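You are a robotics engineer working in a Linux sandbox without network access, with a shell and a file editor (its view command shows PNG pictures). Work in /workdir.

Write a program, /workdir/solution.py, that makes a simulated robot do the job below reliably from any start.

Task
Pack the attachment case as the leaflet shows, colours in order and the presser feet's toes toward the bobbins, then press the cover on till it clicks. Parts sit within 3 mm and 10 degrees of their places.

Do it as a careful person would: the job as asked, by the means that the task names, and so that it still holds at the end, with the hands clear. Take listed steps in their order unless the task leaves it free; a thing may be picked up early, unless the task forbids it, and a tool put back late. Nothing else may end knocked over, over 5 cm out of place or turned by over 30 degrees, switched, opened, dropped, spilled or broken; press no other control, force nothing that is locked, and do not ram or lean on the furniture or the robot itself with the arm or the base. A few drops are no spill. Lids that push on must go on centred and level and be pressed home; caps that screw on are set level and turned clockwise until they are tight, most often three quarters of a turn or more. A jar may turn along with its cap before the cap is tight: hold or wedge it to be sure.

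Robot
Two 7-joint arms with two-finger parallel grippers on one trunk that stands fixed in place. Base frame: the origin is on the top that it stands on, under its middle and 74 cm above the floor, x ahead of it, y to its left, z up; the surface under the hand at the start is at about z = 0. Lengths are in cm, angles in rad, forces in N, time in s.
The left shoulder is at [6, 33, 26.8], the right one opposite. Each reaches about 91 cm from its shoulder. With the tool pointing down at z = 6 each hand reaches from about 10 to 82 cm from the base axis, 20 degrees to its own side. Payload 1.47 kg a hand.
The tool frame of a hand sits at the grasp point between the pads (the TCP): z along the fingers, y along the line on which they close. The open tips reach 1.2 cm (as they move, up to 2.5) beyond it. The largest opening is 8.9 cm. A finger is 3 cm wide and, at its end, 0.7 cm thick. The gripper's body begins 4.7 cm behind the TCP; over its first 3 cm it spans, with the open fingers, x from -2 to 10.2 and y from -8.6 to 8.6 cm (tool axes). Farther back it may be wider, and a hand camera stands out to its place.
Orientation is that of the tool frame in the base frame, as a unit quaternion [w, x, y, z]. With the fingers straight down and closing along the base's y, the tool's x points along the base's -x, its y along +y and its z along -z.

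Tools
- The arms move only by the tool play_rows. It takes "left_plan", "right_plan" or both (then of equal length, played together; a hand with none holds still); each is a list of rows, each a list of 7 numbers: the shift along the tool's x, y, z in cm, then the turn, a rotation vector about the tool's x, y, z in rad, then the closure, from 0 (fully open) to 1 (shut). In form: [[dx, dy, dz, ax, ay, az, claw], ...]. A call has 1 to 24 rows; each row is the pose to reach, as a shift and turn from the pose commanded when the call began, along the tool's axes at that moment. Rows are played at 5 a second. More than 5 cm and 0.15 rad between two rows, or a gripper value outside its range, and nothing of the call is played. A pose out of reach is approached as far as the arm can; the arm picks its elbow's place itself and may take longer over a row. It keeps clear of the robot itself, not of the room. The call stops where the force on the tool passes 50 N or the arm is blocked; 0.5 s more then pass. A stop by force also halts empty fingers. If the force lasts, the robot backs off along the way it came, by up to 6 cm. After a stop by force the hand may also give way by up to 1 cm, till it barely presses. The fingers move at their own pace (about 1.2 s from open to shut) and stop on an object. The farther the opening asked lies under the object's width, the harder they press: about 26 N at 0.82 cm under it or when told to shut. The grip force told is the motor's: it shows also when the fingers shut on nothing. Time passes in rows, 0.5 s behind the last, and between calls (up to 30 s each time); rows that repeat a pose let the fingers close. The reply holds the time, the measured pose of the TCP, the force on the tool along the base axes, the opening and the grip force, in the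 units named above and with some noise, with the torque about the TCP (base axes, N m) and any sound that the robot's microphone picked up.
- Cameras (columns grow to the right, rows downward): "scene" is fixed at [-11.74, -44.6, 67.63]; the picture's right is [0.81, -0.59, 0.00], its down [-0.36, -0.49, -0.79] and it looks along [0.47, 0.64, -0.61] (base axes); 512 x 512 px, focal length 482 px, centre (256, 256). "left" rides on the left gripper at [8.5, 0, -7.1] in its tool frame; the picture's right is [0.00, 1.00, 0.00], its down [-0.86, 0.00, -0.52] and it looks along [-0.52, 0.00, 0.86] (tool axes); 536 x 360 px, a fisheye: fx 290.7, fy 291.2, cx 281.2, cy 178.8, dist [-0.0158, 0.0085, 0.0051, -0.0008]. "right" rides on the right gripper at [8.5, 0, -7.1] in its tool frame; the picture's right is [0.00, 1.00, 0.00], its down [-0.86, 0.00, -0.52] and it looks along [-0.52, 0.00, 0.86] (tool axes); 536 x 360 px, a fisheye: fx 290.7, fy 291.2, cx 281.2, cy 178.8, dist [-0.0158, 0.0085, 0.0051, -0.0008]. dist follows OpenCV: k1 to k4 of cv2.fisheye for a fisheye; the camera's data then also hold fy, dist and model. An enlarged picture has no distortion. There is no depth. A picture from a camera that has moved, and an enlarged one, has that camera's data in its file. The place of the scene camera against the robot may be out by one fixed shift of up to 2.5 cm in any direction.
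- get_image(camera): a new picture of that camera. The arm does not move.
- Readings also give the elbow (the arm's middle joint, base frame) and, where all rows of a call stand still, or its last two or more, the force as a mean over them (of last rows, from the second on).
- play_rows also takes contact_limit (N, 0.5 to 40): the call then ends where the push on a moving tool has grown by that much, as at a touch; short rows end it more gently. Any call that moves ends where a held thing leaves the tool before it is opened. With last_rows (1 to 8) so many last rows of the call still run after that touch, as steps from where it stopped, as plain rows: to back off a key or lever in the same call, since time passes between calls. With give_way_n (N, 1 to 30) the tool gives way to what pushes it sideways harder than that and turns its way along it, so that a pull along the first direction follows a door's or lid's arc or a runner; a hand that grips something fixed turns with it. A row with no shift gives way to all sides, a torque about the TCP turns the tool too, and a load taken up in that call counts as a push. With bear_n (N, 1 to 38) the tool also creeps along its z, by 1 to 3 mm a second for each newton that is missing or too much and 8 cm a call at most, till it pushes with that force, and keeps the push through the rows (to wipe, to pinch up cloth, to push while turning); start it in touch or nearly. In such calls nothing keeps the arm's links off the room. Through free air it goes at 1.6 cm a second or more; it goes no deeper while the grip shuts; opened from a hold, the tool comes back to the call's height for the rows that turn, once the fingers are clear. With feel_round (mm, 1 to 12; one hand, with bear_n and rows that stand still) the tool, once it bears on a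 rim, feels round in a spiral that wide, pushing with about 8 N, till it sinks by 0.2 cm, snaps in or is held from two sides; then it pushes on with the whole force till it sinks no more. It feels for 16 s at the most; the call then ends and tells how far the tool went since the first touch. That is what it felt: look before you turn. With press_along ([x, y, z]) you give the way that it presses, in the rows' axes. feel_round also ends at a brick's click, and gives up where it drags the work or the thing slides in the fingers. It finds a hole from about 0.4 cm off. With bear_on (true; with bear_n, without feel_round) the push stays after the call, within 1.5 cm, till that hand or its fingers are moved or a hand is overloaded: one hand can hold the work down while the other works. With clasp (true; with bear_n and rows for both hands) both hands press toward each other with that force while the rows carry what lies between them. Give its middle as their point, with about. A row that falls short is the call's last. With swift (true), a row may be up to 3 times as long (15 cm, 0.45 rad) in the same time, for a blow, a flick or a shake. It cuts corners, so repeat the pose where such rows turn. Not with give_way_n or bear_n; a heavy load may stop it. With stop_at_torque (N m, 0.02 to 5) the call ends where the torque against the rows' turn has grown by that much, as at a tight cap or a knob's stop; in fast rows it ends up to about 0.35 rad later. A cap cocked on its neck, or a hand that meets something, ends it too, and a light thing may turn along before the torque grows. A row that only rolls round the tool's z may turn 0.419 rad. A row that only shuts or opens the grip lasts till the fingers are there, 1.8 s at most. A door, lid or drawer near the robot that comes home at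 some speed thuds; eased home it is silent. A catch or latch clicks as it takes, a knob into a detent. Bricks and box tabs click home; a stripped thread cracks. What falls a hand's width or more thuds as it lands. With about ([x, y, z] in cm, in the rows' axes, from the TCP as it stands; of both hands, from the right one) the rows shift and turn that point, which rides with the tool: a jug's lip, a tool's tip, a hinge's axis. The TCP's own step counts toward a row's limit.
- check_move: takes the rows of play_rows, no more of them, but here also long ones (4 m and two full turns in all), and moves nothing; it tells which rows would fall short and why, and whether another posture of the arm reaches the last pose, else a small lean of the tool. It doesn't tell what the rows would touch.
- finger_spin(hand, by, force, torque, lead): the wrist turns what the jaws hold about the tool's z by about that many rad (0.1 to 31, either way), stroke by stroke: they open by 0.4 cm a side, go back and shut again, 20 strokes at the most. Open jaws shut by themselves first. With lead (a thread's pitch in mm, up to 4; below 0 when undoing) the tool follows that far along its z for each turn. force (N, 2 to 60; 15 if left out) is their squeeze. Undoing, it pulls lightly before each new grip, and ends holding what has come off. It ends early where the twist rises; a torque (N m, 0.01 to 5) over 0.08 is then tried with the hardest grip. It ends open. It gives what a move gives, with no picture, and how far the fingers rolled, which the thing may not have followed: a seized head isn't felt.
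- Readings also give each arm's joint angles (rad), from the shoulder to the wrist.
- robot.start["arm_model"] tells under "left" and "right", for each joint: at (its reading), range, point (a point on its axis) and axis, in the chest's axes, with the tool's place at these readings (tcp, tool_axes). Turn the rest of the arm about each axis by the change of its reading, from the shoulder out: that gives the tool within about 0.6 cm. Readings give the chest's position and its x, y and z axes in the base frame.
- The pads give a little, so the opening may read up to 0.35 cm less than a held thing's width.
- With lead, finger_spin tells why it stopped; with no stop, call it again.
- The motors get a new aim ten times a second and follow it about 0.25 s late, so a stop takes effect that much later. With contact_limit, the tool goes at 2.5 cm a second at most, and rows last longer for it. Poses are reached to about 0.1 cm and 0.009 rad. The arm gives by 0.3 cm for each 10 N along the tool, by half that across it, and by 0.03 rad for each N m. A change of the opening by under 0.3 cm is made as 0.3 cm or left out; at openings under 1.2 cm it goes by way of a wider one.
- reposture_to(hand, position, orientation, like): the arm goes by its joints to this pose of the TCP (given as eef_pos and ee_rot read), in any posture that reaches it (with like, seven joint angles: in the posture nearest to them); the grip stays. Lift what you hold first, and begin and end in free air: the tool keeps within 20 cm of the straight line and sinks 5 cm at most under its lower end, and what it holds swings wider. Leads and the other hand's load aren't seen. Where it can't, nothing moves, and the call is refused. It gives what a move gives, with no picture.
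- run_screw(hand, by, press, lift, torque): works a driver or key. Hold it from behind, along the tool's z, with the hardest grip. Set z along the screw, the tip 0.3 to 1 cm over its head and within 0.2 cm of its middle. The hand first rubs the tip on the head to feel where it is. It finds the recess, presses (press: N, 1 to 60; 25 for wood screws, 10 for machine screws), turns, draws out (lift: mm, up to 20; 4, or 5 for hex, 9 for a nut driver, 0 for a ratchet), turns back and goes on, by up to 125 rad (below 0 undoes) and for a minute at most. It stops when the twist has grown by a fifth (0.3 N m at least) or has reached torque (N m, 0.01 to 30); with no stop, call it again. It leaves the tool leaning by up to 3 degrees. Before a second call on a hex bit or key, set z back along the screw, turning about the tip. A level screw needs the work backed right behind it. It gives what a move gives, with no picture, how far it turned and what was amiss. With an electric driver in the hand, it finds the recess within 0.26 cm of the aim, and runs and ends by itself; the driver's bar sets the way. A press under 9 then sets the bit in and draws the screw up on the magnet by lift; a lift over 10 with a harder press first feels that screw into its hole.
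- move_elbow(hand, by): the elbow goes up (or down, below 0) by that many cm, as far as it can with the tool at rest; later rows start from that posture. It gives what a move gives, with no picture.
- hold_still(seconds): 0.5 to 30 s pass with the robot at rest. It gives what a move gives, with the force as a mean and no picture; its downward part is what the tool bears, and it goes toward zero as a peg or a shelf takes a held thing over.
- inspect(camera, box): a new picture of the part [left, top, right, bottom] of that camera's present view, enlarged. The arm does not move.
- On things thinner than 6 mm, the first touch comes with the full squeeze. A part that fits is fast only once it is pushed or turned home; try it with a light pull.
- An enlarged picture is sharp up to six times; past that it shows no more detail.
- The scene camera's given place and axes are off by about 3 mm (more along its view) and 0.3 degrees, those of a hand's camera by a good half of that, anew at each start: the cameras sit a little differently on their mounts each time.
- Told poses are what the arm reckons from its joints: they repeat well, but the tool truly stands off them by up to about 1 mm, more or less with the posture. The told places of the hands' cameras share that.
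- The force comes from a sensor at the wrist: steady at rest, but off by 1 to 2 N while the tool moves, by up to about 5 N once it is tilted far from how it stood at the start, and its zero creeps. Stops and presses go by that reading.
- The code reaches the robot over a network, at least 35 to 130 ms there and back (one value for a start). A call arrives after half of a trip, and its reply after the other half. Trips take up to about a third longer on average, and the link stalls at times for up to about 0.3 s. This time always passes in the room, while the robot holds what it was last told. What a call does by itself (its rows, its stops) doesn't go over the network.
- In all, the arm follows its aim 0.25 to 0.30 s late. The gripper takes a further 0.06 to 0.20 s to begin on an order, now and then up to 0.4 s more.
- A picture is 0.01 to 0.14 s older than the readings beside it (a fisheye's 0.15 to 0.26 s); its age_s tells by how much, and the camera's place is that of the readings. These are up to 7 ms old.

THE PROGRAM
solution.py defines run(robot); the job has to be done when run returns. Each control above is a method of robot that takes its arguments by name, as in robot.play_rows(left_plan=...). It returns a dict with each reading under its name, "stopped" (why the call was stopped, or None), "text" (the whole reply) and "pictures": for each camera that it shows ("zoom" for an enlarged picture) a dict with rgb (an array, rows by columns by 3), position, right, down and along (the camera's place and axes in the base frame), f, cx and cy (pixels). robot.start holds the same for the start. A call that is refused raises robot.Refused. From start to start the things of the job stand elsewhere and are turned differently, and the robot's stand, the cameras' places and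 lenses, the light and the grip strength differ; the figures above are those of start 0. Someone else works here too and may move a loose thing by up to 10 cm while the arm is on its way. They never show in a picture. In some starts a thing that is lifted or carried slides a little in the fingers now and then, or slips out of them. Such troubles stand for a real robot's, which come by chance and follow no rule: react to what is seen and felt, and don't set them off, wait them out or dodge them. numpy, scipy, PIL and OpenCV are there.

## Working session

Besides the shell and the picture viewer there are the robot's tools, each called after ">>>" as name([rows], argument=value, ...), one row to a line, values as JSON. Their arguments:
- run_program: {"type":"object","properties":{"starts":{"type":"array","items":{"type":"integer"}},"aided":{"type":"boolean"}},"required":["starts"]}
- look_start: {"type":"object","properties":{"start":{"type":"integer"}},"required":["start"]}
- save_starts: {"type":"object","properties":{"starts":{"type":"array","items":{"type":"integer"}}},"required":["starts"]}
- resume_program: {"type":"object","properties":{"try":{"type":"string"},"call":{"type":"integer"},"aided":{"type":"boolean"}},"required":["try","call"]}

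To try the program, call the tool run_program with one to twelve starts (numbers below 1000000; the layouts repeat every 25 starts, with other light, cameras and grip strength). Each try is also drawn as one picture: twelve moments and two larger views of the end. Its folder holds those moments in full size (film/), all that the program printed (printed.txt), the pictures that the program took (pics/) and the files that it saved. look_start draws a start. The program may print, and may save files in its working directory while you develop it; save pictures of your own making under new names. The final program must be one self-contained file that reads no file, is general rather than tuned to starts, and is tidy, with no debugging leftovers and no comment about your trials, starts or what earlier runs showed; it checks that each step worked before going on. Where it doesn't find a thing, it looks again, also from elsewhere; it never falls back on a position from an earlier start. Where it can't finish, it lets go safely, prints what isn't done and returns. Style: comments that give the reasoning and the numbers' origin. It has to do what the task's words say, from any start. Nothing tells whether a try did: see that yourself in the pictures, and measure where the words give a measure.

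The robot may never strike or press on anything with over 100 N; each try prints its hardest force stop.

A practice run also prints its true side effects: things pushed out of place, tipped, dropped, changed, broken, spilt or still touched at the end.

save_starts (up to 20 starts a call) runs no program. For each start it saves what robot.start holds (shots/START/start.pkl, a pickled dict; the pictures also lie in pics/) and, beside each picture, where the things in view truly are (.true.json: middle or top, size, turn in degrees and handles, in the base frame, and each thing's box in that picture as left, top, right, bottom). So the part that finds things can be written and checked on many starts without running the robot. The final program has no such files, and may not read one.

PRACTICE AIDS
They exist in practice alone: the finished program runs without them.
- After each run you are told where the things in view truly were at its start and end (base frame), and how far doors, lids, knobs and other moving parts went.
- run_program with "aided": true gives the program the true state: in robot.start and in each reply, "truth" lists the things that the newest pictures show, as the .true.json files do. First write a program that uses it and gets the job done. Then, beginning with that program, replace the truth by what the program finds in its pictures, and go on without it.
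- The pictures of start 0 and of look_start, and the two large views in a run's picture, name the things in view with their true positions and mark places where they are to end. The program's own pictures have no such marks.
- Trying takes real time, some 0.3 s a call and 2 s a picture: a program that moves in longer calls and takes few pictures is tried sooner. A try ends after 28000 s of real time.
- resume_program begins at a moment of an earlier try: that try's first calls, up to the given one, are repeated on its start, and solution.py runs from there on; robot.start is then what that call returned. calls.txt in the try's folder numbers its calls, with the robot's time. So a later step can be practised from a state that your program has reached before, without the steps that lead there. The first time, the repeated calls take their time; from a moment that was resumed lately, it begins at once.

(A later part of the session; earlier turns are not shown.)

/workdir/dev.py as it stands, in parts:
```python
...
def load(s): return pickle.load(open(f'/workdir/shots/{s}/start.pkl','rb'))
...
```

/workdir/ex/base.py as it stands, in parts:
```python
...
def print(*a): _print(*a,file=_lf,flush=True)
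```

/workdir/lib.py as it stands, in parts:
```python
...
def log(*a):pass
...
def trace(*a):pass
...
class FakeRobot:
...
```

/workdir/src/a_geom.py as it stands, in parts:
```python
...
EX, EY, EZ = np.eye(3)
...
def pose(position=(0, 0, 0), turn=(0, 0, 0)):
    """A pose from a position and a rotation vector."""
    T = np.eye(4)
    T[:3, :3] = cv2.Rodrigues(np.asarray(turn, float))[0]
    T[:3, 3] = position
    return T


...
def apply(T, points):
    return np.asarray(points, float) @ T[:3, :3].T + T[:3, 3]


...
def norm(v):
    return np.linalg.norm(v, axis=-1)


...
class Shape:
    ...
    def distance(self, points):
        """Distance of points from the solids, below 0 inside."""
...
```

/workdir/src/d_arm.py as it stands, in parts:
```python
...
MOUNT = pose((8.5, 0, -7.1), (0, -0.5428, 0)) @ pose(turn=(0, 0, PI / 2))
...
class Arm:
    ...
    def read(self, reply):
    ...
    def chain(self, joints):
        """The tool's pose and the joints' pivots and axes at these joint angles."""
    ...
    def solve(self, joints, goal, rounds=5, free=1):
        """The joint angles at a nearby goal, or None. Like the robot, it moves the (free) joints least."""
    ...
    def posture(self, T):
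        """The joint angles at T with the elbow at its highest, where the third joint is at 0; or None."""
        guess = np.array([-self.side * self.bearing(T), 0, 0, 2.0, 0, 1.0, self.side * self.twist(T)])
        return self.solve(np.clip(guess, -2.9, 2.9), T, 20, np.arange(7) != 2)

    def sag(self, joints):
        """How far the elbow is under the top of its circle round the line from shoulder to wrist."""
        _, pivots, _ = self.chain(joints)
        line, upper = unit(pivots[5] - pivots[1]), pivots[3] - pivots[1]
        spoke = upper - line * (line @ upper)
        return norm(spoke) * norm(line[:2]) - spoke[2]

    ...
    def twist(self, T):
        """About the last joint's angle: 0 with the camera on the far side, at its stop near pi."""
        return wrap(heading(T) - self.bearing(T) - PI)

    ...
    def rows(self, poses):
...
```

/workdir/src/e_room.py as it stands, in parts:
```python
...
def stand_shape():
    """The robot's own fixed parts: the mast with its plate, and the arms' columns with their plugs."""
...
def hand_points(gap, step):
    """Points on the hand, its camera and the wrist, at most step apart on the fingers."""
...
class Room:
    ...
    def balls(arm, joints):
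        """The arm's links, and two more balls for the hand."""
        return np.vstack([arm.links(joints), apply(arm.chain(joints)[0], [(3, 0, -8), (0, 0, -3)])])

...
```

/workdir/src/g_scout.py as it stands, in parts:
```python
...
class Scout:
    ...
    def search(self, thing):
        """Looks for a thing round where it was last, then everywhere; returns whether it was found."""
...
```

View /workdir/runs/033_start414/pics/000_scene.png

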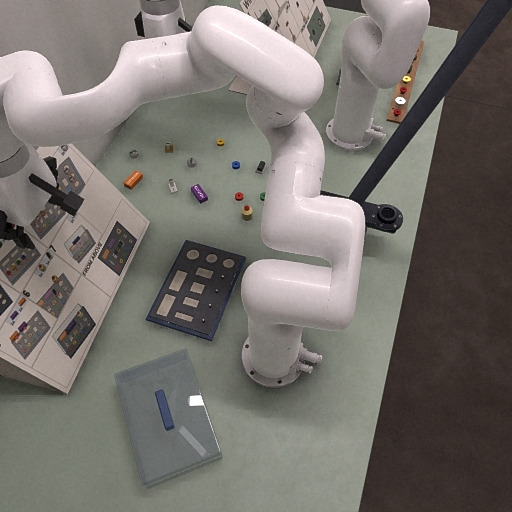

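>>> save_starts(starts=[414,500,501,502,503,504,505,506,507,508,509,510,511,512,513,514,515,516,517,518])

```text
shots/414: start.pkl, pics/000_scene.true.json, pics/000_right.true.json, pics/000_left.true.json
shots/500: start.pkl, pics/000_scene.true.json, pics/000_right.true.json, pics/000_left.true.json
shots/501: start.pkl, pics/000_scene.true.json, pics/000_right.true.json, pics/000_left.true.json
shots/502: start.pkl, pics/000_scene.true.json, pics/000_right.true.json, pics/000_left.true.json
shots/503: start.pkl, pics/000_scene.true.json, pics/000_right.true.json, pics/000_left.true.json
shots/504: start.pkl, pics/000_scene.true.json, pics/000_right.true.json, pics/000_left.true.json
shots/505: start.pkl, pics/000_scene.true.json, pics/000_right.true.json, pics/000_left.true.json
shots/506: start.pkl, pics/000_scene.true.json, pics/000_right.true.json, pics/000_left.true.json
shots/507: start.pkl, pics/000_scene.true.json, pics/000_right.true.json, pics/000_left.true.json
shots/508: start.pkl, pics/000_scene.true.json, pics/000_right.true.json, pics/000_left.true.json
shots/509: start.pkl, pics/000_scene.true.json, pics/000_right.true.json, pics/000_left.true.json
shots/510: start.pkl, pics/000_scene.true.json, pics/000_right.true.json, pics/000_left.true.json
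shots/511: start.pkl, pics/000_scene.true.json, pics/000_right.true.json, pics/000_left.true.json
shots/512: start.pkl, pics/000_scene.true.json, pics/000_right.true.json, pics/000_left.true.json
shots/513: start.pkl, pics/000_scene.true.json, pics/000_right.true.json, pics/000_left.true.json
shots/514: start.pkl, pics/000_scene.true.json, pics/000_right.true.json, pics/000_left.true.json
shots/515: start.pkl, pics/000_scene.true.json, pics/000_right.true.json, pics/000_left.true.json
shots/516: start.pkl, pics/000_scene.true.json, pics/000_right.true.json, pics/000_left.true.json
shots/517: start.pkl, pics/000_scene.true.json, pics/000_right.true.json, pics/000_left.true.json
shots/518: start.pkl, pics/000_scene.true.json, pics/000_right.true.json, pics/000_left.true.json
```

```bash
cd /workdir && cat dev.py; ls shots | tr '\n' ' '; python - <<'E'
from lib import *
import glob
for r in sorted(glob.glob('runs/0[23]*_start*')):
    try:
        f=open(r+'/z.pkl','rb'); out={}
        while len(out)<2:
            p=pickle.load(f); out.setdefault(p['arm'],(p['q'],p['T'][:3,3],p['time']))
        if all(v[2]<3.1 for v in out.values()): print(r[5:], *[(np.round(out[k][0],1),np.round(out[k][1])) for k in('left','right')])
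    except Exception as e: pass
E
```

```text
import pickle,json,numpy as np,cv2
def load(s): return pickle.load(open(f'/workdir/shots/{s}/start.pkl','rb'))
def truth(s):
    T={}
    for c in ['scene','left','right']:
        for t in json.load(open(f'/workdir/shots/{s}/pics/000_{c}.true.json'))['things']:
            T[(t['name'],tuple(t['centre']))]=t
    return list(T.values())
def project(p,X):
    X=np.asarray(X,float)
    d=X-np.asarray(p['position'])
    x=d@np.asarray(p['right']);y=d@np.asarray(p['down']);z=d@np.asarray(p['along'])
    if p.get('model')=='fisheye':
        r=np.hypot(x,y)+1e-12; th=np.arctan2(r,z); k=p['dist']; t2=th*th
        td=th*(1+t2*(k[0]+t2*(k[1]+t2*(k[2]+t2*k[3]))))
        return np.stack([p['cx']+p['f']*td*x/r,p['cy']+p['fy']*td*y/r],-1)
    return np.stack([p['cx']+p['f']*x/z,p['cy']+p.get('fy',p['f'])*y/z],-1)
def sample(p,X):
    uv=project(p,X).astype(np.float32)
    return cv2.remap(p['rgb'],uv[...,0],uv[...,1],cv2.INTER_CUBIC)
def readpic(path):
    p=json.load(open(path.replace('.png','.json')))
    p={k:(np.array(v) if isinstance(v,list) else v) for k,v in p.items()}
    p['rgb']=cv2.imread(path)[...,::-1].copy()
    return p
def montage(ims,cols,path,size=None):
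    if size: ims=[cv2.resize(i,size,interpolation=cv2.INTER_AREA) for i in ims]
    h=max(i.shape[0] for i in ims);w=max(i.shape[1] for i in ims)
    rows=(len(ims)+cols-1)//cols
    m=np.zeros((rows*h,cols*w,3),np.uint8)
    for k,i in enumerate(ims):
        if i.ndim==2: i=np.dstack([i]*3)
        m[k//cols*h:k//cols*h+i.shape[0],k%cols*w:k%cols*w+i.shape[1]]=i
    cv2.imwrite(path,m[...,::-1])
0 1 10 1000 1001 1002 1003 1004 1005 1006 1007 1008 1009 1010 1011 1012 1013 1014 1015 1016 1017 1018 1019 11 12 13 14 15 16 17 18 19 2 20 21 22 23 24 3 4 414 5 500 501 502 503 504 505 506 507 508 509 510 511 512 513 514 515 516 517 518 6 7 8 9 020_start0 (array([ 0.6, -0.4, -0.3,  2.3, -0.1,  1.3, -2.7]), array([40., 23., 29.])) (array([ 1.4, -0.6, -0.9,  2.3, -0.5,  1.3, -2.4]), array([ 41., -21.,  26.]))
020_start14 (array([ 1. , -0.6, -0.4,  2.2, -0.2,  1.5, -2.4]), array([34., 19., 35.])) (array([ 0.9, -0.3, -0.2,  2. , -0.1,  1.4, -2.5]), array([38., -9., 34.]))
020_start21 (array([ 0.8,  0.1,  0.1,  1.6, -0. ,  1.4, -2.2]), array([38., -7., 32.])) (array([-1.1, -0.5,  0.4,  2.1,  0.2,  1.5,  2.4]), array([ 37., -50.,  35.]))
020_start4 (array([ 1.1, -0.4, -0.4,  2.1, -0.2,  1.5, -2.4]), array([37., 14., 35.])) (array([ 1.3, -0.7, -0.8,  2.2, -0.5,  1.5, -2.4]), array([ 39., -24.,  31.]))
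023_start12 (array([ 0.5,  0.2,  0.2,  1.7, -0. ,  1.3, -2.4]), array([46., -1., 29.])) (array([-1.1, -0.4,  0.6,  2.1,  0.2,  1.4,  2.6]), array([ 42., -45.,  32.]))
023_start14 (array([ 1. , -0.6, -0.4,  2.2, -0.2,  1.5, -2.4]), array([34., 19., 35.])) (array([ 0.9, -0.3, -0.2,  2. , -0.1,  1.4, -2.5]), array([38., -9., 34.]))
023_start21 (array([ 0.8,  0.1,  0.1,  1.6, -0. ,  1.4, -2.2]), array([38., -7., 32.])) (array([-1.1, -0.5,  0.4,  2.1,  0.2,  1.5,  2.4]), array([ 37., -50.,  35.]))
023_start23 (array([ 0.7,  0.3,  0.1,  1.6, -0. ,  1.3, -2.3]), array([46., -8., 26.])) (array([-1. , -0.4,  0.3,  2.2,  0.1,  1.3,  2.4]), array([ 37., -54.,  31.]))
023_start24 (array([ 0.6,  0.2,  0.1,  1.7, -0. ,  1.2, -2.4]), array([46., -3., 26.])) (array([-0.8, -0.6,  0.5,  2.3,  0.3,  1.4,  2.7]), array([ 38., -40.,  31.]))
023_start3 (array([ 0.7,  0.3,  0.1,  1.6, -0. ,  1.2, -2.3]), array([46., -7., 25.])) (array([-1.2, -0.2, -0. ,  2.2, -0. ,  1.2,  1.9]), array([ 19., -71.,  25.]))
023_start6 (array([ 0.5,  0.2,  0.2,  1.6, -0. ,  1.3, -2.4]), array([46., -2., 29.])) (array([-1.3, -0.4,  0.7,  2.3,  0.3,  1.2,  2.5]), array([ 42., -49.,  25.]))
023_start9 (array([ 0.3,  0.4,  0.4,  1.5, -0.1,  1.3, -2.4]), array([53., -1., 25.])) (array([-1.2, -0.4,  0.7,  2.2,  0.3,  1.3,  2.5]), array([ 41., -49.,  27.]))
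027_start12 (array([ 0.5,  0.2,  0.2,  1.7, -0. ,  1.3, -2.4]), array([46., -1., 29.])) (array([-1.1, -0.4,  0.6,  2.1,  0.2,  1.4,  2.6]), array([ 42., -45.,  32.]))
027_start24 (array([ 0.6,  0.2,  0.1,  1.7, -0. ,  1.2, -2.4]), array([46., -3., 26.])) (array([-0.8, -0.6,  0.5,  2.3,  0.3,  1.4,  2.7]), array([ 38., -40.,  31.]))
027_start6 (array([ 0.5,  0.2,  0.2,  1.6, -0. ,  1.3, -2.4]), array([46., -2., 29.])) (array([-1.3, -0.4,  0.7,  2.3,  0.3,  1.2,  2.5]), array([ 42., -49.,  25.]))
027_start9 (array([ 0.3,  0.4,  0.4,  1.5, -0.1,  1.3, -2.4]), array([53., -1., 25.])) (array([-1.2, -0.4,  0.7,  2.2,  0.3,  1.3,  2.5]), array([ 41., -49.,  27.]))
029_start15 (array([ 1.4, -0.4, -1. ,  2.2, -0.4,  1.2, -2.6]), array([46., 23., 24.])) (array([ 1.1, -0.6, -0.4,  2.2, -0.2,  1.5, -2.4]), array([ 35., -17.,  35.]))
029_start22 (array([ 1.3, -0.5, -0.9,  2.2, -0.4,  1.3, -2.5]), array([44., 22., 26.])) (array([ 0.8, -0.3, -0.1,  2. , -0. ,  1.4, -2.5]), array([38., -9., 34.]))
029_start24 (array([ 0.6,  0.2,  0.1,  1.7, -0. ,  1.2, -2.4]), array([46., -3., 26.])) (array([-0.8, -0.6,  0.5,  2.3,  0.3,  1.4,  2.7]), array([ 38., -40.,  31.]))
030_start103 (array([ 0.6,  0.3,  0.2,  1.7, -0.1,  1.2, -2.3]), array([46., -6., 22.])) (array([-1. , -0.4,  0.4,  2. ,  0.1,  1.5,  2.4]), array([ 38., -53.,  35.]))
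030_start106 (array([ 0.7, -0.1,  0. ,  1.9,  0. ,  1.4, -2.4]), array([39.,  4., 33.])) (array([-1. , -0.7,  0.7,  2.3,  0.4,  1.3,  2.7]), array([ 40., -35.,  27.]))
030_start109 (array([ 0.8,  0.1,  0.1,  1.5, -0. ,  1.4, -2.2]), array([38., -8., 34.])) (array([-1. , -0.5,  0.4,  2.1,  0.2,  1.5,  2.4]), array([ 35., -50.,  35.]))
030_start112 (array([ 0.4,  0.2,  0.3,  1.7, -0.1,  1.3, -2.4]), array([46., -2., 27.])) (array([-1.3, -0.4,  0.8,  2.3,  0.3,  1.2,  2.5]), array([ 42., -47.,  25.]))
030_start113 (array([ 1.4, -0.3, -1.1,  2.2, -0.3,  1.2, -2.6]), array([47., 22., 24.])) (array([ 1.1, -0.5, -0.4,  2.2, -0.2,  1.4, -2.4]), array([ 36., -15.,  33.]))
030_start114 (array([ 0.6, -0.5, -0.3,  2.2, -0.1,  1.5, -2.8]), array([39., 25., 34.])) (array([ 1.5, -0.4, -0.9,  2.2, -0.3,  1.2, -2.5]), array([ 43., -16.,  24.]))
030_start116 (array([ 0.7, -0.2, -0.2,  2.2, -0.1,  1.1, -2.7]), array([43., 16., 25.])) (array([ 1.1, -0.4, -0.4,  2.1, -0.2,  1.4, -2.4]), array([ 37., -13.,  33.]))
030_start121 (array([ 0.7,  0.2,  0. ,  1.5, -0. ,  1.4, -2.4]), array([46., -3., 33.])) (array([-1. , -0.6,  0.4,  2.2,  0.2,  1.4,  2.5]), array([ 36., -47.,  33.]))
030_start123 (array([ 0.6,  0.2,  0.2,  1.4, -0. ,  1.5, -2.4]), array([46., -2., 35.])) (array([-1. , -0.5,  0.4,  2.4,  0.2,  1.2,  2.4]), array([ 36., -51.,  24.]))
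030_start124 (array([ 0.3,  0.3,  0.4,  1.6, -0.1,  1.2, -2.4]), array([50., -0., 25.])) (array([-1.6, -0.3,  0.3,  2.1,  0.1,  1.4,  1.8]), array([ 20., -71.,  32.]))
031_start113 (array([ 1.4, -0.3, -1.1,  2.2, -0.3,  1.2, -2.6]), array([47., 22., 24.])) (array([ 1.1, -0.5, -0.4,  2.2, -0.2,  1.4, -2.4]), array([ 36., -15.,  33.]))
031_start200 (array([ 0.7, -0.3, -0.3,  2.2, -0.1,  1.2, -2.7]), array([43., 18., 26.])) (array([ 1.4, -0.5, -0.9,  2.2, -0.4,  1.3, -2.4]), array([ 43., -18.,  26.]))
031_start201 (array([-0.9, -0.2,  0.7,  2. ,  0.2,  1.3,  2.9]), array([49., 38., 30.])) (array([ 0.7, -0.2,  0. ,  2. ,  0. ,  1.3, -2.5]), array([39., -7., 32.]))
031_start202 (array([ 0.7, -0.3, -0.3,  2.3, -0.1,  1.2, -2.7]), array([42., 20., 25.])) (array([ 1.1, -0.5, -0.4,  2.2, -0.2,  1.4, -2.4]), array([ 36., -16.,  32.]))
031_start204 (array([ 0.7, -0.2, -0.2,  2.2, -0. ,  1.1, -2.7]), array([44., 16., 25.])) (array([ 1.3, -0.5, -1.1,  2.1, -0.5,  1.3, -2.8]), array([ 49., -35.,  27.]))
031_start205 (array([ 0.7, -0.3, -0.3,  2.1, -0.1,  1.3, -2.7]), array([43., 18., 31.])) (array([ 1.4, -0.6, -0.8,  2.2, -0.4,  1.4, -2.4]), array([ 41., -21.,  30.]))
031_start207 (array([ 0.9, -0.7, -0.5,  2.2, -0.3,  1.6, -2.6]), array([37., 28., 35.])) (array([ 0.6, -0.1, -0.1,  2.1, -0. ,  1.2, -2.6]), array([ 45., -12.,  25.]))
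031_start208 (array([ 0.7, -0.2, -0.2,  2.1, -0. ,  1.2, -2.6]), array([44., 13., 28.])) (array([ 1.2, -0.7, -1. ,  2.2, -0.6,  1.4, -2.7]), array([ 44., -34.,  26.]))
031_start210 (array([ 0.9, -0.4, -0.7,  2.3, -0.3,  1.2, -2.8]), array([44., 30., 25.])) (array([ 0.5, -0. ,  0.1,  2. ,  0. ,  1.1, -2.6]), array([46., -8., 24.]))
031_start211 (array([ 1.1, -0.5, -0.4,  2.2, -0.2,  1.4, -2.4]), array([36., 16., 33.])) (array([ 1.5, -0.3, -0.9,  2.1, -0.3,  1.2, -2.5]), array([ 44., -15.,  27.]))
031_start217 (array([ 0.6, -0.4, -0.3,  2.3, -0.1,  1.2, -2.7]), array([41., 22., 26.])) (array([ 1.5, -0.3, -0.9,  2.1, -0.3,  1.3, -2.5]), array([ 44., -15.,  30.]))
031_start218 (array([ 0.5, -0.4, -0.3,  2.3, -0.1,  1.2, -2.9]), array([43., 28., 26.])) (array([ 0.6, -0.1, -0.1,  2.1, -0. ,  1.2, -2.6]), array([ 45., -12.,  26.]))
032_start303 (array([ 0.6,  0.2,  0.1,  1.8, -0. ,  1.2, -2.4]), array([46., -1., 25.])) (array([-1.2, -0.3, -0.1,  2. , -0. ,  1.4,  1.9]), array([ 19., -71.,  34.]))
032_start306 (array([ 0.6,  0.2,  0.1,  1.6, -0. ,  1.3, -2.4]), array([46., -3., 28.])) (array([-1.1, -0.5,  0.6,  2.2,  0.3,  1.4,  2.6]), array([ 40., -44.,  32.]))
032_start309 (array([ 0.8,  0.1,  0.1,  1.8, -0. ,  1.3, -2.3]), array([39., -4., 29.])) (array([-1.3, -0.4,  0.9,  2.2,  0.3,  1.3,  2.6]), array([ 45., -46.,  27.]))
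032_start312 (array([ 0.2,  0.3,  0.5,  1.5, -0.1,  1.4, -2.5]), array([51.,  2., 32.])) (array([-1.2, -0.3,  0.7,  1.9,  0.2,  1.4,  2.6]), array([ 46., -47.,  34.]))
032_start314 (array([ 0.6, -0.5, -0.3,  2.3, -0.1,  1.4, -2.8]), array([39., 25., 31.])) (array([ 0.9, -0.2, -0.4,  2. , -0.1,  1.3, -2.6]), array([ 44., -13.,  29.]))
032_start315 (array([ 0.7, -0.3, -0.3,  2.3, -0.1,  1.1, -2.7]), array([42., 19., 25.])) (array([ 1.1, -0.4, -0.4,  2.2, -0.2,  1.4, -2.4]), array([ 37., -13.,  32.]))
032_start319 (array([ 1.1, -0.7, -0.7,  2.2, -0.4,  1.5, -2.5]), array([38., 27., 33.])) (array([ 0.6, -0.2,  0.1,  1.9,  0. ,  1.4, -2.4]), array([39., -5., 35.]))
032_start320 (array([ 1.2, -0.5, -0.8,  2.1, -0.4,  1.4, -2.6]), array([45., 25., 30.])) (array([ 0.9, -0.3, -0.2,  2.1, -0.1,  1.3, -2.5]), array([ 38., -11.,  31.]))
032_start321 (array([ 0.5,  0.3,  0.3,  1.7, -0.1,  1.2, -2.3]), array([46., -7., 22.])) (array([-1.2, -0.4,  0.6,  2.1,  0.2,  1.4,  2.5]), array([ 40., -50.,  33.]))
032_start322 (array([ 1.2, -0.7, -0.7,  2.3, -0.4,  1.5, -2.5]), array([38., 26., 31.])) (array([ 1.5, -0.3, -0.9,  2.1, -0.3,  1.2, -2.5]), array([ 44., -15.,  26.]))
032_start323 (array([ 0.7,  0.3,  0.1,  1.5, -0. ,  1.3, -2.3]), array([46., -8., 26.])) (array([-0.9, -0.7,  0.4,  2.2,  0.3,  1.6,  2.6]), array([ 35., -40.,  35.]))
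032_start324 (array([ 0.8,  0. ,  0.1,  1.8, -0. ,  1.3, -2.3]), array([39., -3., 29.])) (array([-1. , -0.6,  0.4,  2.2,  0.2,  1.5,  2.5]), array([ 34., -47.,  35.]))
033_start321 (array([ 0.5,  0.3,  0.3,  1.7, -0.1,  1.2, -2.3]), array([46., -7., 22.])) (array([-1.2, -0.4,  0.6,  2.1,  0.2,  1.4,  2.5]), array([ 40., -50.,  33.]))
033_start403 (array([ 0.4,  0.3,  0.3,  1.6, -0.1,  1.2, -2.4]), array([49., -2., 25.])) (array([-1.2, -0.3, -0. ,  2.1, -0. ,  1.3,  1.9]), array([ 19., -71.,  30.]))
033_start414 (array([ 1.4,  1.1, -2. ,  2. ,  1. ,  1.7,  2.4]), array([49., 32., 25.])) (array([ 0.7, -0.1, -0.2,  2.1, -0. ,  1.2, -2.6]), array([ 45., -13.,  25.]))
033_start421 (array([ 0.5,  0.2,  0.2,  1.6, -0. ,  1.4, -2.4]), array([46., -2., 30.])) (array([-1. , -0.5,  0.4,  2.2,  0.2,  1.4,  2.4]), array([ 36., -50.,  31.]))
033_start423 (array([ 0.8,  0.4, -0. ,  1.5,  0. ,  1.3, -2.3]), array([45., -9., 26.])) (array([-1.1, -0.4,  0.6,  2.2,  0.2,  1.3,  2.5]), array([ 42., -48.,  28.]))
033_start428 (array([ 0.8,  0.3, -0. ,  1.5,  0. ,  1.3, -2.3]), array([46., -8., 26.])) (array([-0.9, -0.7,  0.5,  2.2,  0.3,  1.5,  2.6]), array([ 36., -40.,  34.]))
033_start446 (array([ 0.7,  0.3,  0.1,  1.7, -0. ,  1.2, -2.4]), array([46., -5., 24.])) (array([-1.2, -0.4,  0.7,  2.3,  0.3,  1.2,  2.4]), array([ 40., -50.,  26.]))
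033_start448 (array([ 0.7,  0.3,  0.1,  1.5, -0. ,  1.4, -2.3]), array([46., -8., 29.])) (array([-1. , -0.4,  0.4,  2.1,  0.2,  1.4,  2.4]), array([ 37., -52.,  34.]))
```

>>> save_starts(starts=[519,520,521,522,523,524,539,564,589,614,639,664,526,551,576,535,560,538,563,532])

```text
shots/519: start.pkl, pics/000_scene.true.json, pics/000_right.true.json, pics/000_left.true.json
shots/520: start.pkl, pics/000_scene.true.json, pics/000_right.true.json, pics/000_left.true.json
shots/521: start.pkl, pics/000_scene.true.json, pics/000_right.true.json, pics/000_left.true.json
shots/522: start.pkl, pics/000_scene.true.json, pics/000_right.true.json, pics/000_left.true.json
shots/523: start.pkl, pics/000_scene.true.json, pics/000_right.true.json, pics/000_left.true.json
start 524: the simulator could not run this start; take another
shots/539: start.pkl, pics/000_scene.true.json, pics/000_right.true.json, pics/000_left.true.json
shots/564: start.pkl, pics/000_scene.true.json, pics/000_right.true.json, pics/000_left.true.json
shots/589: start.pkl, pics/000_scene.true.json, pics/000_right.true.json, pics/000_left.true.json
shots/614: start.pkl, pics/000_scene.true.json, pics/000_right.true.json, pics/000_left.true.json
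shots/639: start.pkl, pics/000_scene.true.json, pics/000_right.true.json, pics/000_left.true.json
shots/664: start.pkl, pics/000_scene.true.json, pics/000_right.true.json, pics/000_left.true.json
shots/526: start.pkl, pics/000_scene.true.json, pics/000_right.true.json, pics/000_left.true.json
shots/551: start.pkl, pics/000_scene.true.json, pics/000_right.true.json, pics/000_left.true.json
shots/576: start.pkl, pics/000_scene.true.json, pics/000_right.true.json, pics/000_left.true.json
shots/535: start.pkl, pics/000_scene.true.json, pics/000_right.true.json, pics/000_left.true.json
shots/560: start.pkl, pics/000_scene.true.json, pics/000_right.true.json, pics/000_left.true.json
shots/538: start.pkl, pics/000_scene.true.json, pics/000_right.true.json, pics/000_left.true.json
shots/563: start.pkl, pics/000_scene.true.json, pics/000_right.true.json, pics/000_left.true.json
shots/532: start.pkl, pics/000_scene.true.json, pics/000_right.true.json, pics/000_left.true.json
```

>>> save_starts(starts=[525,527,528,529,530,531,533,534,536,537,540,541,542,543,544,545,546,547,548,549])

```text
shots/525: start.pkl, pics/000_scene.true.json, pics/000_right.true.json, pics/000_left.true.json
shots/527: start.pkl, pics/000_scene.true.json, pics/000_right.true.json, pics/000_left.true.json
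shots/528: start.pkl, pics/000_scene.true.json, pics/000_right.true.json, pics/000_left.true.json
shots/529: start.pkl, pics/000_scene.true.json, pics/000_right.true.json, pics/000_left.true.json
shots/530: start.pkl, pics/000_scene.true.json, pics/000_right.true.json, pics/000_left.true.json
shots/531: start.pkl, pics/000_scene.true.json, pics/000_right.true.json, pics/000_left.true.json
shots/533: start.pkl, pics/000_scene.true.json, pics/000_right.true.json, pics/000_left.true.json
shots/534: start.pkl, pics/000_scene.true.json, pics/000_right.true.json, pics/000_left.true.json
shots/536: start.pkl, pics/000_scene.true.json, pics/000_right.true.json, pics/000_left.true.json
shots/537: start.pkl, pics/000_scene.true.json, pics/000_right.true.json, pics/000_left.true.json
shots/540: start.pkl, pics/000_scene.true.json, pics/000_right.true.json, pics/000_left.true.json
shots/541: start.pkl, pics/000_scene.true.json, pics/000_right.true.json, pics/000_left.true.json
shots/542: start.pkl, pics/000_scene.true.json, pics/000_right.true.json, pics/000_left.true.json
shots/543: start.pkl, pics/000_scene.true.json, pics/000_right.true.json, pics/000_left.true.json
shots/544: start.pkl, pics/000_scene.true.json, pics/000_right.true.json, pics/000_left.true.json
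shots/545: start.pkl, pics/000_scene.true.json, pics/000_right.true.json, pics/000_left.true.json
shots/546: start.pkl, pics/000_scene.true.json, pics/000_right.true.json, pics/000_left.true.json
shots/547: start.pkl, pics/000_scene.true.json, pics/000_right.true.json, pics/000_left.true.json
shots/548: start.pkl, pics/000_scene.true.json, pics/000_right.true.json, pics/000_left.true.json
shots/549: start.pkl, pics/000_scene.true.json, pics/000_right.true.json, pics/000_left.true.json
```

>>> save_starts(starts=[550,552,553,554,555,556,557,558,559,561,562,565,566,567,568,569,570,571,572,573])

```text
shots/550: start.pkl, pics/000_scene.true.json, pics/000_right.true.json, pics/000_left.true.json
shots/552: start.pkl, pics/000_scene.true.json, pics/000_right.true.json, pics/000_left.true.json
shots/553: start.pkl, pics/000_scene.true.json, pics/000_right.true.json, pics/000_left.true.json
shots/554: start.pkl, pics/000_scene.true.json, pics/000_right.true.json, pics/000_left.true.json
shots/555: start.pkl, pics/000_scene.true.json, pics/000_right.true.json, pics/000_left.true.json
shots/556: start.pkl, pics/000_scene.true.json, pics/000_right.true.json, pics/000_left.true.json
shots/557: start.pkl, pics/000_scene.true.json, pics/000_right.true.json, pics/000_left.true.json
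shots/558: start.pkl, pics/000_scene.true.json, pics/000_right.true.json, pics/000_left.true.json
shots/559: start.pkl, pics/000_scene.true.json, pics/000_right.true.json, pics/000_left.true.json
shots/561: start.pkl, pics/000_scene.true.json, pics/000_right.true.json, pics/000_left.true.json
shots/562: start.pkl, pics/000_scene.true.json, pics/000_right.true.json, pics/000_left.true.json
shots/565: start.pkl, pics/000_scene.true.json, pics/000_right.true.json, pics/000_left.true.json
shots/566: start.pkl, pics/000_scene.true.json, pics/000_right.true.json, pics/000_left.true.json
shots/567: start.pkl, pics/000_scene.true.json, pics/000_right.true.json, pics/000_left.true.json
shots/568: start.pkl, pics/000_scene.true.json, pics/000_right.true.json, pics/000_left.true.json
shots/569: start.pkl, pics/000_scene.true.json, pics/000_right.true.json, pics/000_left.true.json
shots/570: start.pkl, pics/000_scene.true.json, pics/000_right.true.json, pics/000_left.true.json
shots/571: start.pkl, pics/000_scene.true.json, pics/000_right.true.json, pics/000_left.true.json
shots/572: start.pkl, pics/000_scene.true.json, pics/000_right.true.json, pics/000_left.true.json
shots/573: start.pkl, pics/000_scene.true.json, pics/000_right.true.json, pics/000_left.true.json
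```

```bash
cd /workdir && cat > t_starts.py <<'E'
from lib import *
import os
ns=sorted(int(d) for d in os.listdir('shots') if os.path.exists(f'shots/{d}/start.pkl'))
print(len(ns)); Q={'left':[],'right':[]}
for n in ns:
    r=FakeRobot(n)
    for k in('left','right'):
        a=Arm(r,k); q=a.joints; Q[k].append(np.r_[q,a.T[:3,3],a.twist(a.T),a.sag(q)])
        if abs(q[2])>1.15 or q[5]<0.9 or abs(a.twist(a.T))>2.95 or a.posture(a.T) is None or abs(a.side*q[6]-a.twist(a.T))>1.5: print(n,n%25,k,q.round(2),a.T[:3,3].round(),'tw %.2f sag %.1f'%(a.twist(a.T),a.sag(q)),a.posture(a.T) is not None)
for k,v in Q.items(): v=np.array(v); print(k,v.min(0).round(2),v.max(0).round(2),sep='\n')
print(np.array(load(0)['arm_model']['left']['range']).T)
E
python t_starts.py
```

```text
124
7 7 left [ 1.4  -0.88 -0.75  2.17 -0.56  1.67 -2.34] [38. 27. 34.] tw -2.95 sag 6.8 False
10 10 left [ 1.09 -0.69 -0.81  2.24 -0.48  1.44 -2.66] [41. 32. 29.] tw -3.12 sag 4.1 False
13 13 left [ 1.37 -0.43 -1.1   2.17 -0.41  1.21 -2.68] [48. 28. 24.] tw -3.02 sag 2.1 False
17 17 left [ 1.34 -0.46 -0.98  2.13 -0.39  1.3  -2.62] [46. 26. 27.] tw -2.96 sag 2.2 False
19 19 left [ 1.37 -0.96 -0.76  2.28 -0.6   1.64 -2.33] [37. 28. 31.] tw -2.99 sag 8.2 False
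414 14 left [ 1.42  1.1  -1.97  2.03  0.97  1.68  2.4 ] [49. 32. 25.] tw -3.12 sag 14.4 False
501 1 left [ 1.02 -0.67 -0.57  2.17 -0.34  1.56 -2.58] [38. 27. 35.] tw -2.95 sag 2.5 False
507 7 left [ 1.18 -0.72 -0.67  2.2  -0.42  1.55 -2.49] [38. 26. 33.] tw -2.94 sag 3.7 False
517 17 left [ 1.2  -0.52 -0.85  2.1  -0.39  1.42 -2.65] [44. 28. 31.] tw -3.01 sag 2.5 False
519 19 left [ 1.16 -0.81 -0.92  2.34 -0.63  1.41 -2.6 ] [41. 34. 25.] tw 3.11 sag 6.8 False
520 20 left [ 1.56 -0.52 -1.17  2.16 -0.51  1.24 -2.52] [47. 25. 24.] tw -2.94 sag 3.4 False
523 23 right [-0.92 -0.69  0.49  2.26  0.31  1.52  2.6 ] [ 36. -39.  33.] tw -2.94 sag 2.0 False
526 1 left [ 1.29  1.08 -2.    1.97  0.95  1.72  2.3 ] [49. 37. 27.] tw 3.06 sag 13.8 False
531 6 right [ 1.25 -0.97 -0.67  2.25 -0.54  1.72 -2.4 ] [ 35. -31.  34.] tw 3.06 sag 7.5 False
535 10 left [-1.03 -0.59  0.9   2.28  0.47  1.29  2.78] [44. 31. 25.] tw -3.09 sag 3.3 False
539 14 left [ 1.   -0.51 -0.69  2.31 -0.34  1.25 -2.66] [42. 26. 26.] tw -2.96 sag 1.7 False
552 2 left [ 1.4  -0.32 -1.11  2.13 -0.31  1.17 -2.71] [49. 25. 24.] tw -2.96 sag 1.2 False
554 4 right [ 1.29 -0.44 -1.03  2.14 -0.39  1.26 -2.71] [ 47. -29.  26.] tw 3.04 sag 2.1 False
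558 8 right [ 1.28 -0.8  -0.7   2.16 -0.48  1.65 -2.43] [ 37. -27.  35.] tw 2.96 sag 5.1 False
569 19 left [ 1.38 -0.92 -0.76  2.24 -0.58  1.64 -2.34] [37. 27. 32.] tw -2.97 sag 7.6 False
572 22 left [ 1.14 -0.46 -0.8   2.   -0.32  1.48 -2.71] [45. 28. 34.] tw -3.01 sag 1.7 False
576 1 left [ 0.95 -0.51 -0.74  2.33 -0.36  1.22 -2.74] [42. 30. 25.] tw -3.05 sag 1.9 False
614 14 left [-1.13 -0.48  0.98  2.2   0.42  1.26  2.81] [46. 32. 26.] tw -3.12 sag 2.4 False
664 14 left [ 1.36 -0.45 -0.99  2.15 -0.39  1.28 -2.6 ] [46. 25. 27.] tw -2.94 sag 2.2 False
1000 0 left [ 1.62 -0.45 -1.23  2.12 -0.45  1.22 -2.54] [48. 23. 24.] tw -2.91 sag 2.6 True
1001 1 left [ 1.26 -0.51 -0.89  2.13 -0.4   1.37 -2.62] [45. 26. 29.] tw -2.98 sag 2.5 False
1006 6 right [ 1.56 -1.07 -0.84  2.05 -0.76  1.88 -2.35] [ 40. -34.  35.] tw -3.13 sag 12.3 False
1010 10 left [ 1.29 -0.86 -0.99  2.31 -0.69  1.44 -2.53] [42. 33. 25.] tw 3.13 sag 8.2 False
1014 14 left [ 1.3  -0.53 -1.08  2.15 -0.48  1.29 -2.71] [47. 32. 26.] tw -3.12 sag 3.2 False
1019 19 left [ 0.82 -0.43 -0.74  2.3  -0.3   1.18 -2.89] [44. 33. 24.] tw 3.13 sag 1.3 False
left
[-1.13 -0.96 -2.    1.4  -0.69  1.12 -2.89 29.42 -8.66 21.83 -3.12  0.  ]
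[ 1.62  1.1   0.98  2.34  0.97  1.72  2.81 52.92 65.48 34.84  3.13 14.39]
right
[ -1.7   -1.07  -1.03   1.68  -0.76   1.12  -2.71  18.59 -71.04  24.04  -3.13   0.  ]
[ 1.56  0.16  0.9   2.53  0.31  1.88  2.66 52.53 -3.47 34.9   3.06 12.26]
[[-3.054 -2.025 -3.054 -0.052 -3.054 -1.658 -3.054]
 [ 3.054  2.059  3.054  3.159  3.054  3.107  3.054]]
```

```bash
cd /workdir && cat > tmp.py <<'E'
from lib import *
import glob
r=FakeRobot(3); A={k:Arm(r,k) for k in('left','right')}
st=stand_shape()
for run in sorted(glob.glob('runs/033_*')):
    q={}; rows=[]
    for l in open(run+'/trace.txt'):
        t,k,*j=l.split(); q[k]=np.array(j,float)
        if len(q)==2:
            b={k:Room.balls(A[k],q[k]) for k in q}
            D=norm(b['left'][:,None]-b['right'][None]); i,j=np.unravel_index(D.argmin(),D.shape)
            o='right' if k=='left' else 'left'
            T=A[k].chain(q[k])[0]; hp=apply(T,hand_points(4.0,1.0))
            rows.append((D.min(),float(t),k,i,j,T[:3,3].round(1),norm(hp[:,None]-b[o][None]).min(),st.distance(hp).min()))
    rows.sort(key=first); seen=[]
    for x in rows:
        if all(norm(x[5]-y[5])>1 for y in seen): seen.append(x)
        if len(seen)>=3: break
    print(run[5:]); [print('   %.1f t%.0f %s %d %d %s hand-ball %.1f hand-stand %.1f'%x) for x in seen]
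E
python tmp.py; grep -c "fell short" runs/033_start4{03,28}/log.txt; grep "option.*[0-9]$" runs/033_start428/log.txt | grep oil | cut -c1-150 | sort -k3 | uniq -c -f1 | head; grep -h "^ *[0-9.]* survey" runs/0[23]*/log.txt | awk '{print $3,$5,$6,$7,$8}' | tr -d '[]' | head -0; python - <<'E'
import glob,re
for f in sorted(glob.glob('/workdir/runs/0[23]*/log.txt')):
    s=open(f).read(); m=re.search(r'survey (\d+) \[ *-inf +([-\d.]+) *\] \[ *([-\d.]+) +([-\d.]+) *\].*\n +case \S+ \(array\(\[ *([-\d.]+) *, *([-\d.]+)',s)
    if m:
        n,lo,hx,hy,cx,cy=map(float,m.groups())
        if abs(hx-cx-38)>2 or abs(hy-cy-64.5)>2.5 and hy<100: print(f.split('/')[3],n,'lo %.0f'%lo,'dx %.1f dy %.1f'%(hx-cx,hy-cy),cx,cy)
E
```

```text
033_start321
   13.8 t106 left 23 5 [ 21.5 -19.3   7.3] hand-ball 8.9 hand-stand 6.3
   14.2 t110 left 22 5 [ 21.8 -19.1   2.7] hand-ball 9.5 hand-stand 6.6
   14.2 t108 left 23 5 [ 21.8 -19.1   6.3] hand-ball 9.3 hand-stand 6.6
033_start403
   11.9 t343 left 18 5 [ 23.  -33.6   3.4] hand-ball 9.0 hand-stand 2.5
   11.9 t115 left 24 5 [ 20.  -22.   11.7] hand-ball 6.0 hand-stand 2.4
   12.2 t339 left 18 5 [ 22.8 -33.7   7. ] hand-ball 8.8 hand-stand 1.2
033_start414
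   11.6 t107 right 5 18 [21.5 31.   4.2] hand-ball 10.2 hand-stand 1.1
   11.8 t297 right 5 24 [ 6.6 19.  11.5] hand-ball 6.8 hand-stand 1.8
   12.0 t102 right 5 18 [21.5 31.   5.5] hand-ball 10.2 hand-stand 1.1
033_start421
   14.1 t110 left 23 5 [ 21.8 -19.3   6.3] hand-ball 9.1 hand-stand 6.5
   14.3 t113 left 22 5 [ 22.  -19.2   2.8] hand-ball 9.5 hand-stand 6.7
   20.6 t84 left 17 7 [ 34.9 -19.1  16.9] hand-ball 17.0 hand-stand 11.0
033_start423
   13.2 t522 left 18 7 [ 26.2 -30.7  19.1] hand-ball 9.4 hand-stand 4.6
   15.3 t519 left 24 5 [ 21.9 -27.9  11.1] hand-ball 9.3 hand-stand 3.6
   16.7 t517 left 24 5 [ 22.  -27.9   6.9] hand-ball 11.7 hand-stand 5.6
033_start428
   11.7 t350 left 18 5 [ 22.9 -33.7   3.4] hand-ball 9.9 hand-stand 2.5
   12.6 t345 left 18 5 [ 23.  -33.5   6.8] hand-ball 9.9 hand-stand 1.3
   13.1 t344 left 18 5 [ 23.1 -33.6   7.8] hand-ball 10.0 hand-stand 1.4
033_start446
   13.9 t111 left 23 5 [ 21.7 -19.3   7.2] hand-ball 9.0 hand-stand 6.3
   14.4 t114 left 22 5 [ 21.9 -19.1   2.6] hand-ball 9.7 hand-stand 6.8
   17.3 t553 right 7 22 [15.1 11.2 12.4] hand-ball 12.9 hand-stand 4.3
033_start448
   22.0 t441 right 7 22 [17.9  9.8 11.3] hand-ball 17.9 hand-stand 6.5
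   22.4 t440 right 7 22 [18.1  9.3 12.3] hand-ball 18.0 hand-stand 6.6
   22.6 t445 right 7 22 [18.   9.8  7.9] hand-ball 18.2 hand-stand 5.0
runs/033_start403/log.txt:24
runs/033_start428/log.txt:24
     24  517.8 option left oil bottle cost 1.9 w 2.60 1.4 lean 0.45 put 0.45 twists -0.70 -1.03 goal [37.  28.5 -0.1] 31
020_start0 4.0 lo -76 dx 35.9 dy 62.7 36.09 23.33
020_start14 4.0 lo -79 dx 35.2 dy 62.5 26.28 23.45
020_start21 5.0 lo -107 dx 35.4 dy 62.5 36.11 -16.49
020_start4 4.0 lo -80 dx 36.0 dy 62.6 31.03 18.44
023_start12 4.0 lo -98 dx 37.4 dy 28.1 26.06 13.4
023_start24 4.0 lo -102 dx 37.5 dy 33.1 25.95 8.35
023_start6 4.0 lo -100 dx 37.7 dy 32.8 25.82 8.73
023_start9 4.0 lo -108 dx 37.5 dy 38.1 26.0 3.35
027_start24 8.0 lo -102 dx 37.6 dy 31.6 25.93 8.36
033_start414 4.0 lo -88 dx 38.0 dy 31.3 25.95 23.17
```

```bash
cd /workdir && cat > tmp.py <<'E'
from lib import *
r=FakeRobot(3); A={k:Arm(r,k) for k in('left','right')}
st=stand_shape()
q={}
for l in open('runs/033_start403/trace.txt'):
    t,k,*j=l.split(); q[k]=np.array(j,float); t=float(t)
    if 523<t<540 or 112<t<116:
        b={k:Room.balls(A[k],q[k]) for k in q}
        D=norm(b['left'][:,None]-b['right'][None]); i,j=np.unravel_index(D.argmin(),D.shape)
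        T=A['left'].chain(q['left'])[0]; hp=apply(T,hand_points(4.0,1.0)); H=norm(hp[:,None]-b['right'][None]); u,v=np.unravel_index(H.argmin(),H.shape)
        print(t,k,q['left'].round(2),T[:3,3].round(1),'ball %.1f %d %d'%(D.min(),i,j),b['left'][i].round(1),'hand %.1f'%H.min(),hand_points(4.0,1.0)[u].round(1),v,'stand %.1f links-stand %.1f'%(st.distance(hp).min(),st.distance(b['left'][8:]).min()),'cam',apply(T,MOUNT[:3,3]).round(1))
E
python tmp.py; grep -n -B3 -A3 "^[0-9]* 5[23][0-9]\." runs/033_start403/calls.txt | sed -n 1,24p
```

```text
115.3 left [ 1.34  0.57 -0.07  1.56  0.15  1.19  0.48] [ 20.  -22.   11.7] ball 11.9 24 5 [ 22.1 -24.   26.4] hand 6.0 [ -3.5   5.2 -12. ] 5 stand 2.4 links-stand 9.0 cam [ 27.2 -28.5  17. ]
523.3 right [-0.28 -0.26  0.06  1.93  0.02  1.47 -0.02] [45.2 40.9 36. ] ball 51.1 7 7 [ 4.8 24.8 39.4] hand 69.3 [-3.5  5.2 -4.7] 7 stand 27.8 links-stand 22.5 cam [53.5 42.6 43.1]
537.3 left [ 0.38 -0.3   0.65  2.5   0.25  0.84 -0.28] [25.  -0.1 16.2] ball 29.8 25 5 [26.1 -2.5 24.4] hand 22.4 [10.5  4.  -8.9] 5 stand 15.0 links-stand 15.8 cam [28.5 -7.5 23.8]
539.7 left [ 0.57  0.21  0.75  2.31  0.39  0.39 -1.1 ] [ 16.7 -17.5  11.9] ball 14.1 25 5 [ 16.9 -17.   20.4] hand 6.6 [10.5 -0.8 -8.9] 5 stand 1.9 links-stand 9.8 cam [ 14.5 -21.8  21.9]
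339-339 514.4 s play_rows
340-340 514.6 s check_move
341-341 519.2 s play_rows
342:342 521.0 s play_rows
343:343 522.2 s reposture_to
344:344 523.3 s reposture_to
345:345 532.5 s check_move
346:346 537.3 s play_rows
347:347 539.7 s play_rows
348-348 540.7 s move_elbow
349-349 541.7 s move_elbow
350-350 543.2 s move_elbow
```

```bash
cd /workdir && cp -r src src_033 && grep -n "failed\|stops" src/*.py | cut -c1-170; sed -n '/^class Thing/,/^def /p' src/c_things.py; cat ed.py
```

```text
src/c_things.py:145:        self.last_seen, self.steps, self.failed, self.stops = None, 0, [], []
src/d_arm.py:10:# Kept from the joints' stops (rad): at one the robot would swing its elbow out, except at the elbow's own.
src/e_room.py:236:            log("rollout failed", self.why)  # DBG
src/h_plan.py:138:                # A grip that has failed at this place is tried again only after the others.
src/h_plan.py:139:                offs = [inverse(T) @ take for T in part.failed]
src/h_plan.py:179:        worth -= 4 * sum(norm(points - stop) < 8 for stop in part.stops)
src/h_plan.py:240:        failed = []
src/h_plan.py:243:            # What failed twice with an arm and a grip is likely their fault.
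src/h_plan.py:244:            if len(failed) < 20 and sum(arm is plan.arm and grip is plan.grip for arm, grip in failed) < 2:
src/h_plan.py:249:                failed.append((plan.arm, plan.grip))
src/i_job.py:132:        part.failed.append(take)
src/i_job.py:144:        part.failed.pop()
src/i_job.py:169:            plan.part.failed.append(plan.arm.T)
src/i_job.py:183:        part.stops.append(part.place)
def sub(path, old, new, count=1):
    path='/workdir/src/'+path
    s=open(path).read()
    assert old in s, (path, old)
    open(path,'w').write(s.replace(old,new,count))
def span(path, a, b, new):
    """replace from the start of a up to the start of b"""
    path='/workdir/src/'+path
    s=open(path).read()
    i=s.index(a); j=len(s) if b is None else s.index(b,i+1)
    open(path,'w').write(s[:i]+new+s[j:])
```

```bash
cd /workdir && sed -n 128,175p src/c_things.py; python - <<'E'
from lib import *
a=Arm(FakeRobot(414),'left'); b=Arm(FakeRobot(531),'right')
for x in (a,b):
    q=x.solve(x.joints,x.chain(x.joints)[0]@pose(turn=0.1*EZ)); print(x.name,x.joints,q-x.joints)
E
```

```text
    """A thing of the job, and what is known of where it is: its pose T, or None.

    seat: its place in the case's frame (x to the robot's right, y away from it).
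    alike: the turn about z after which it looks the same; 0 for any.
    holds: (direction in which the jaws may close, width there); 'None' is any direction.
    pinch: the point between the fingertips, in its own frame.
    hue: of its colour, in degrees; None for bare metal and black.
    shown: how far toward the camera it is held from the fingers' middle, lest they hide it.
    """

    def __init__(self, name, shape, seat, alike, holds, pinch, hue=None, shown=0.0):
        self.name, self.shape, self.body, self.seat = name, shape, shape, pose(seat)
        self.alike, self.holds, self.pinch, self.hue, self.shown = alike, holds, np.array(pinch, float), hue, shown
        self.round = any(direction is None for direction, _ in holds)
        self.on_peg = seat[2] == FOAM_TOP  # bobbins: they have no upside
        self.lettered = name.endswith("pack")
        self.T, self.merit, self.packed = None, 0.0, False
        self.last_seen, self.steps, self.failed, self.stops = None, 0, [], []

    @property
    def middle(self):
        return np.mean(self.body.bounds, 0)

    @property
    def place(self):
        return apply(self.T, self.middle)

    @property
    def standing(self):
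        return lean_of(self.T) < 0.06

    def lose(self):
        if self.merit == 1:
            self.last_seen = self.place
        self.T, self.merit, self.packed = None, 0.0, False

    def aligned(self, T, like):
        """Of the poses that look the same as T, the one whose yaw is nearest to that of like."""
        turn = yaw_of(inverse(T) @ like)
        return T @ pose(turn=(self.alike * round(turn / self.alike) if self.alike else turn) * EZ)


def job_parts():
    """The parts in the leaflet's order, with the seats that it shows for them."""
    parts = []
    for i, (colour, hue) in enumerate((("red", 0), ("yellow", 50), ("green", 140), ("blue", 220))):
        parts.append(Part(colour + " bobbin", bobbin_shape(), (-7.5 + 3.6 * i, -4.5, FOAM_TOP), 0,
                          [(None, 2.1)], (0, 0, 0.2), hue))
left [ 1.417  1.098 -1.969  2.032  0.972  1.677  2.396] [ 0.009 -0.017  0.005  0.002 -0.012 -0.015 -0.092]
right [ 1.248 -0.97  -0.668  2.248 -0.543  1.723 -2.405] [-0.028  0.017  0.008  0.003  0.015 -0.014  0.08 ]
```

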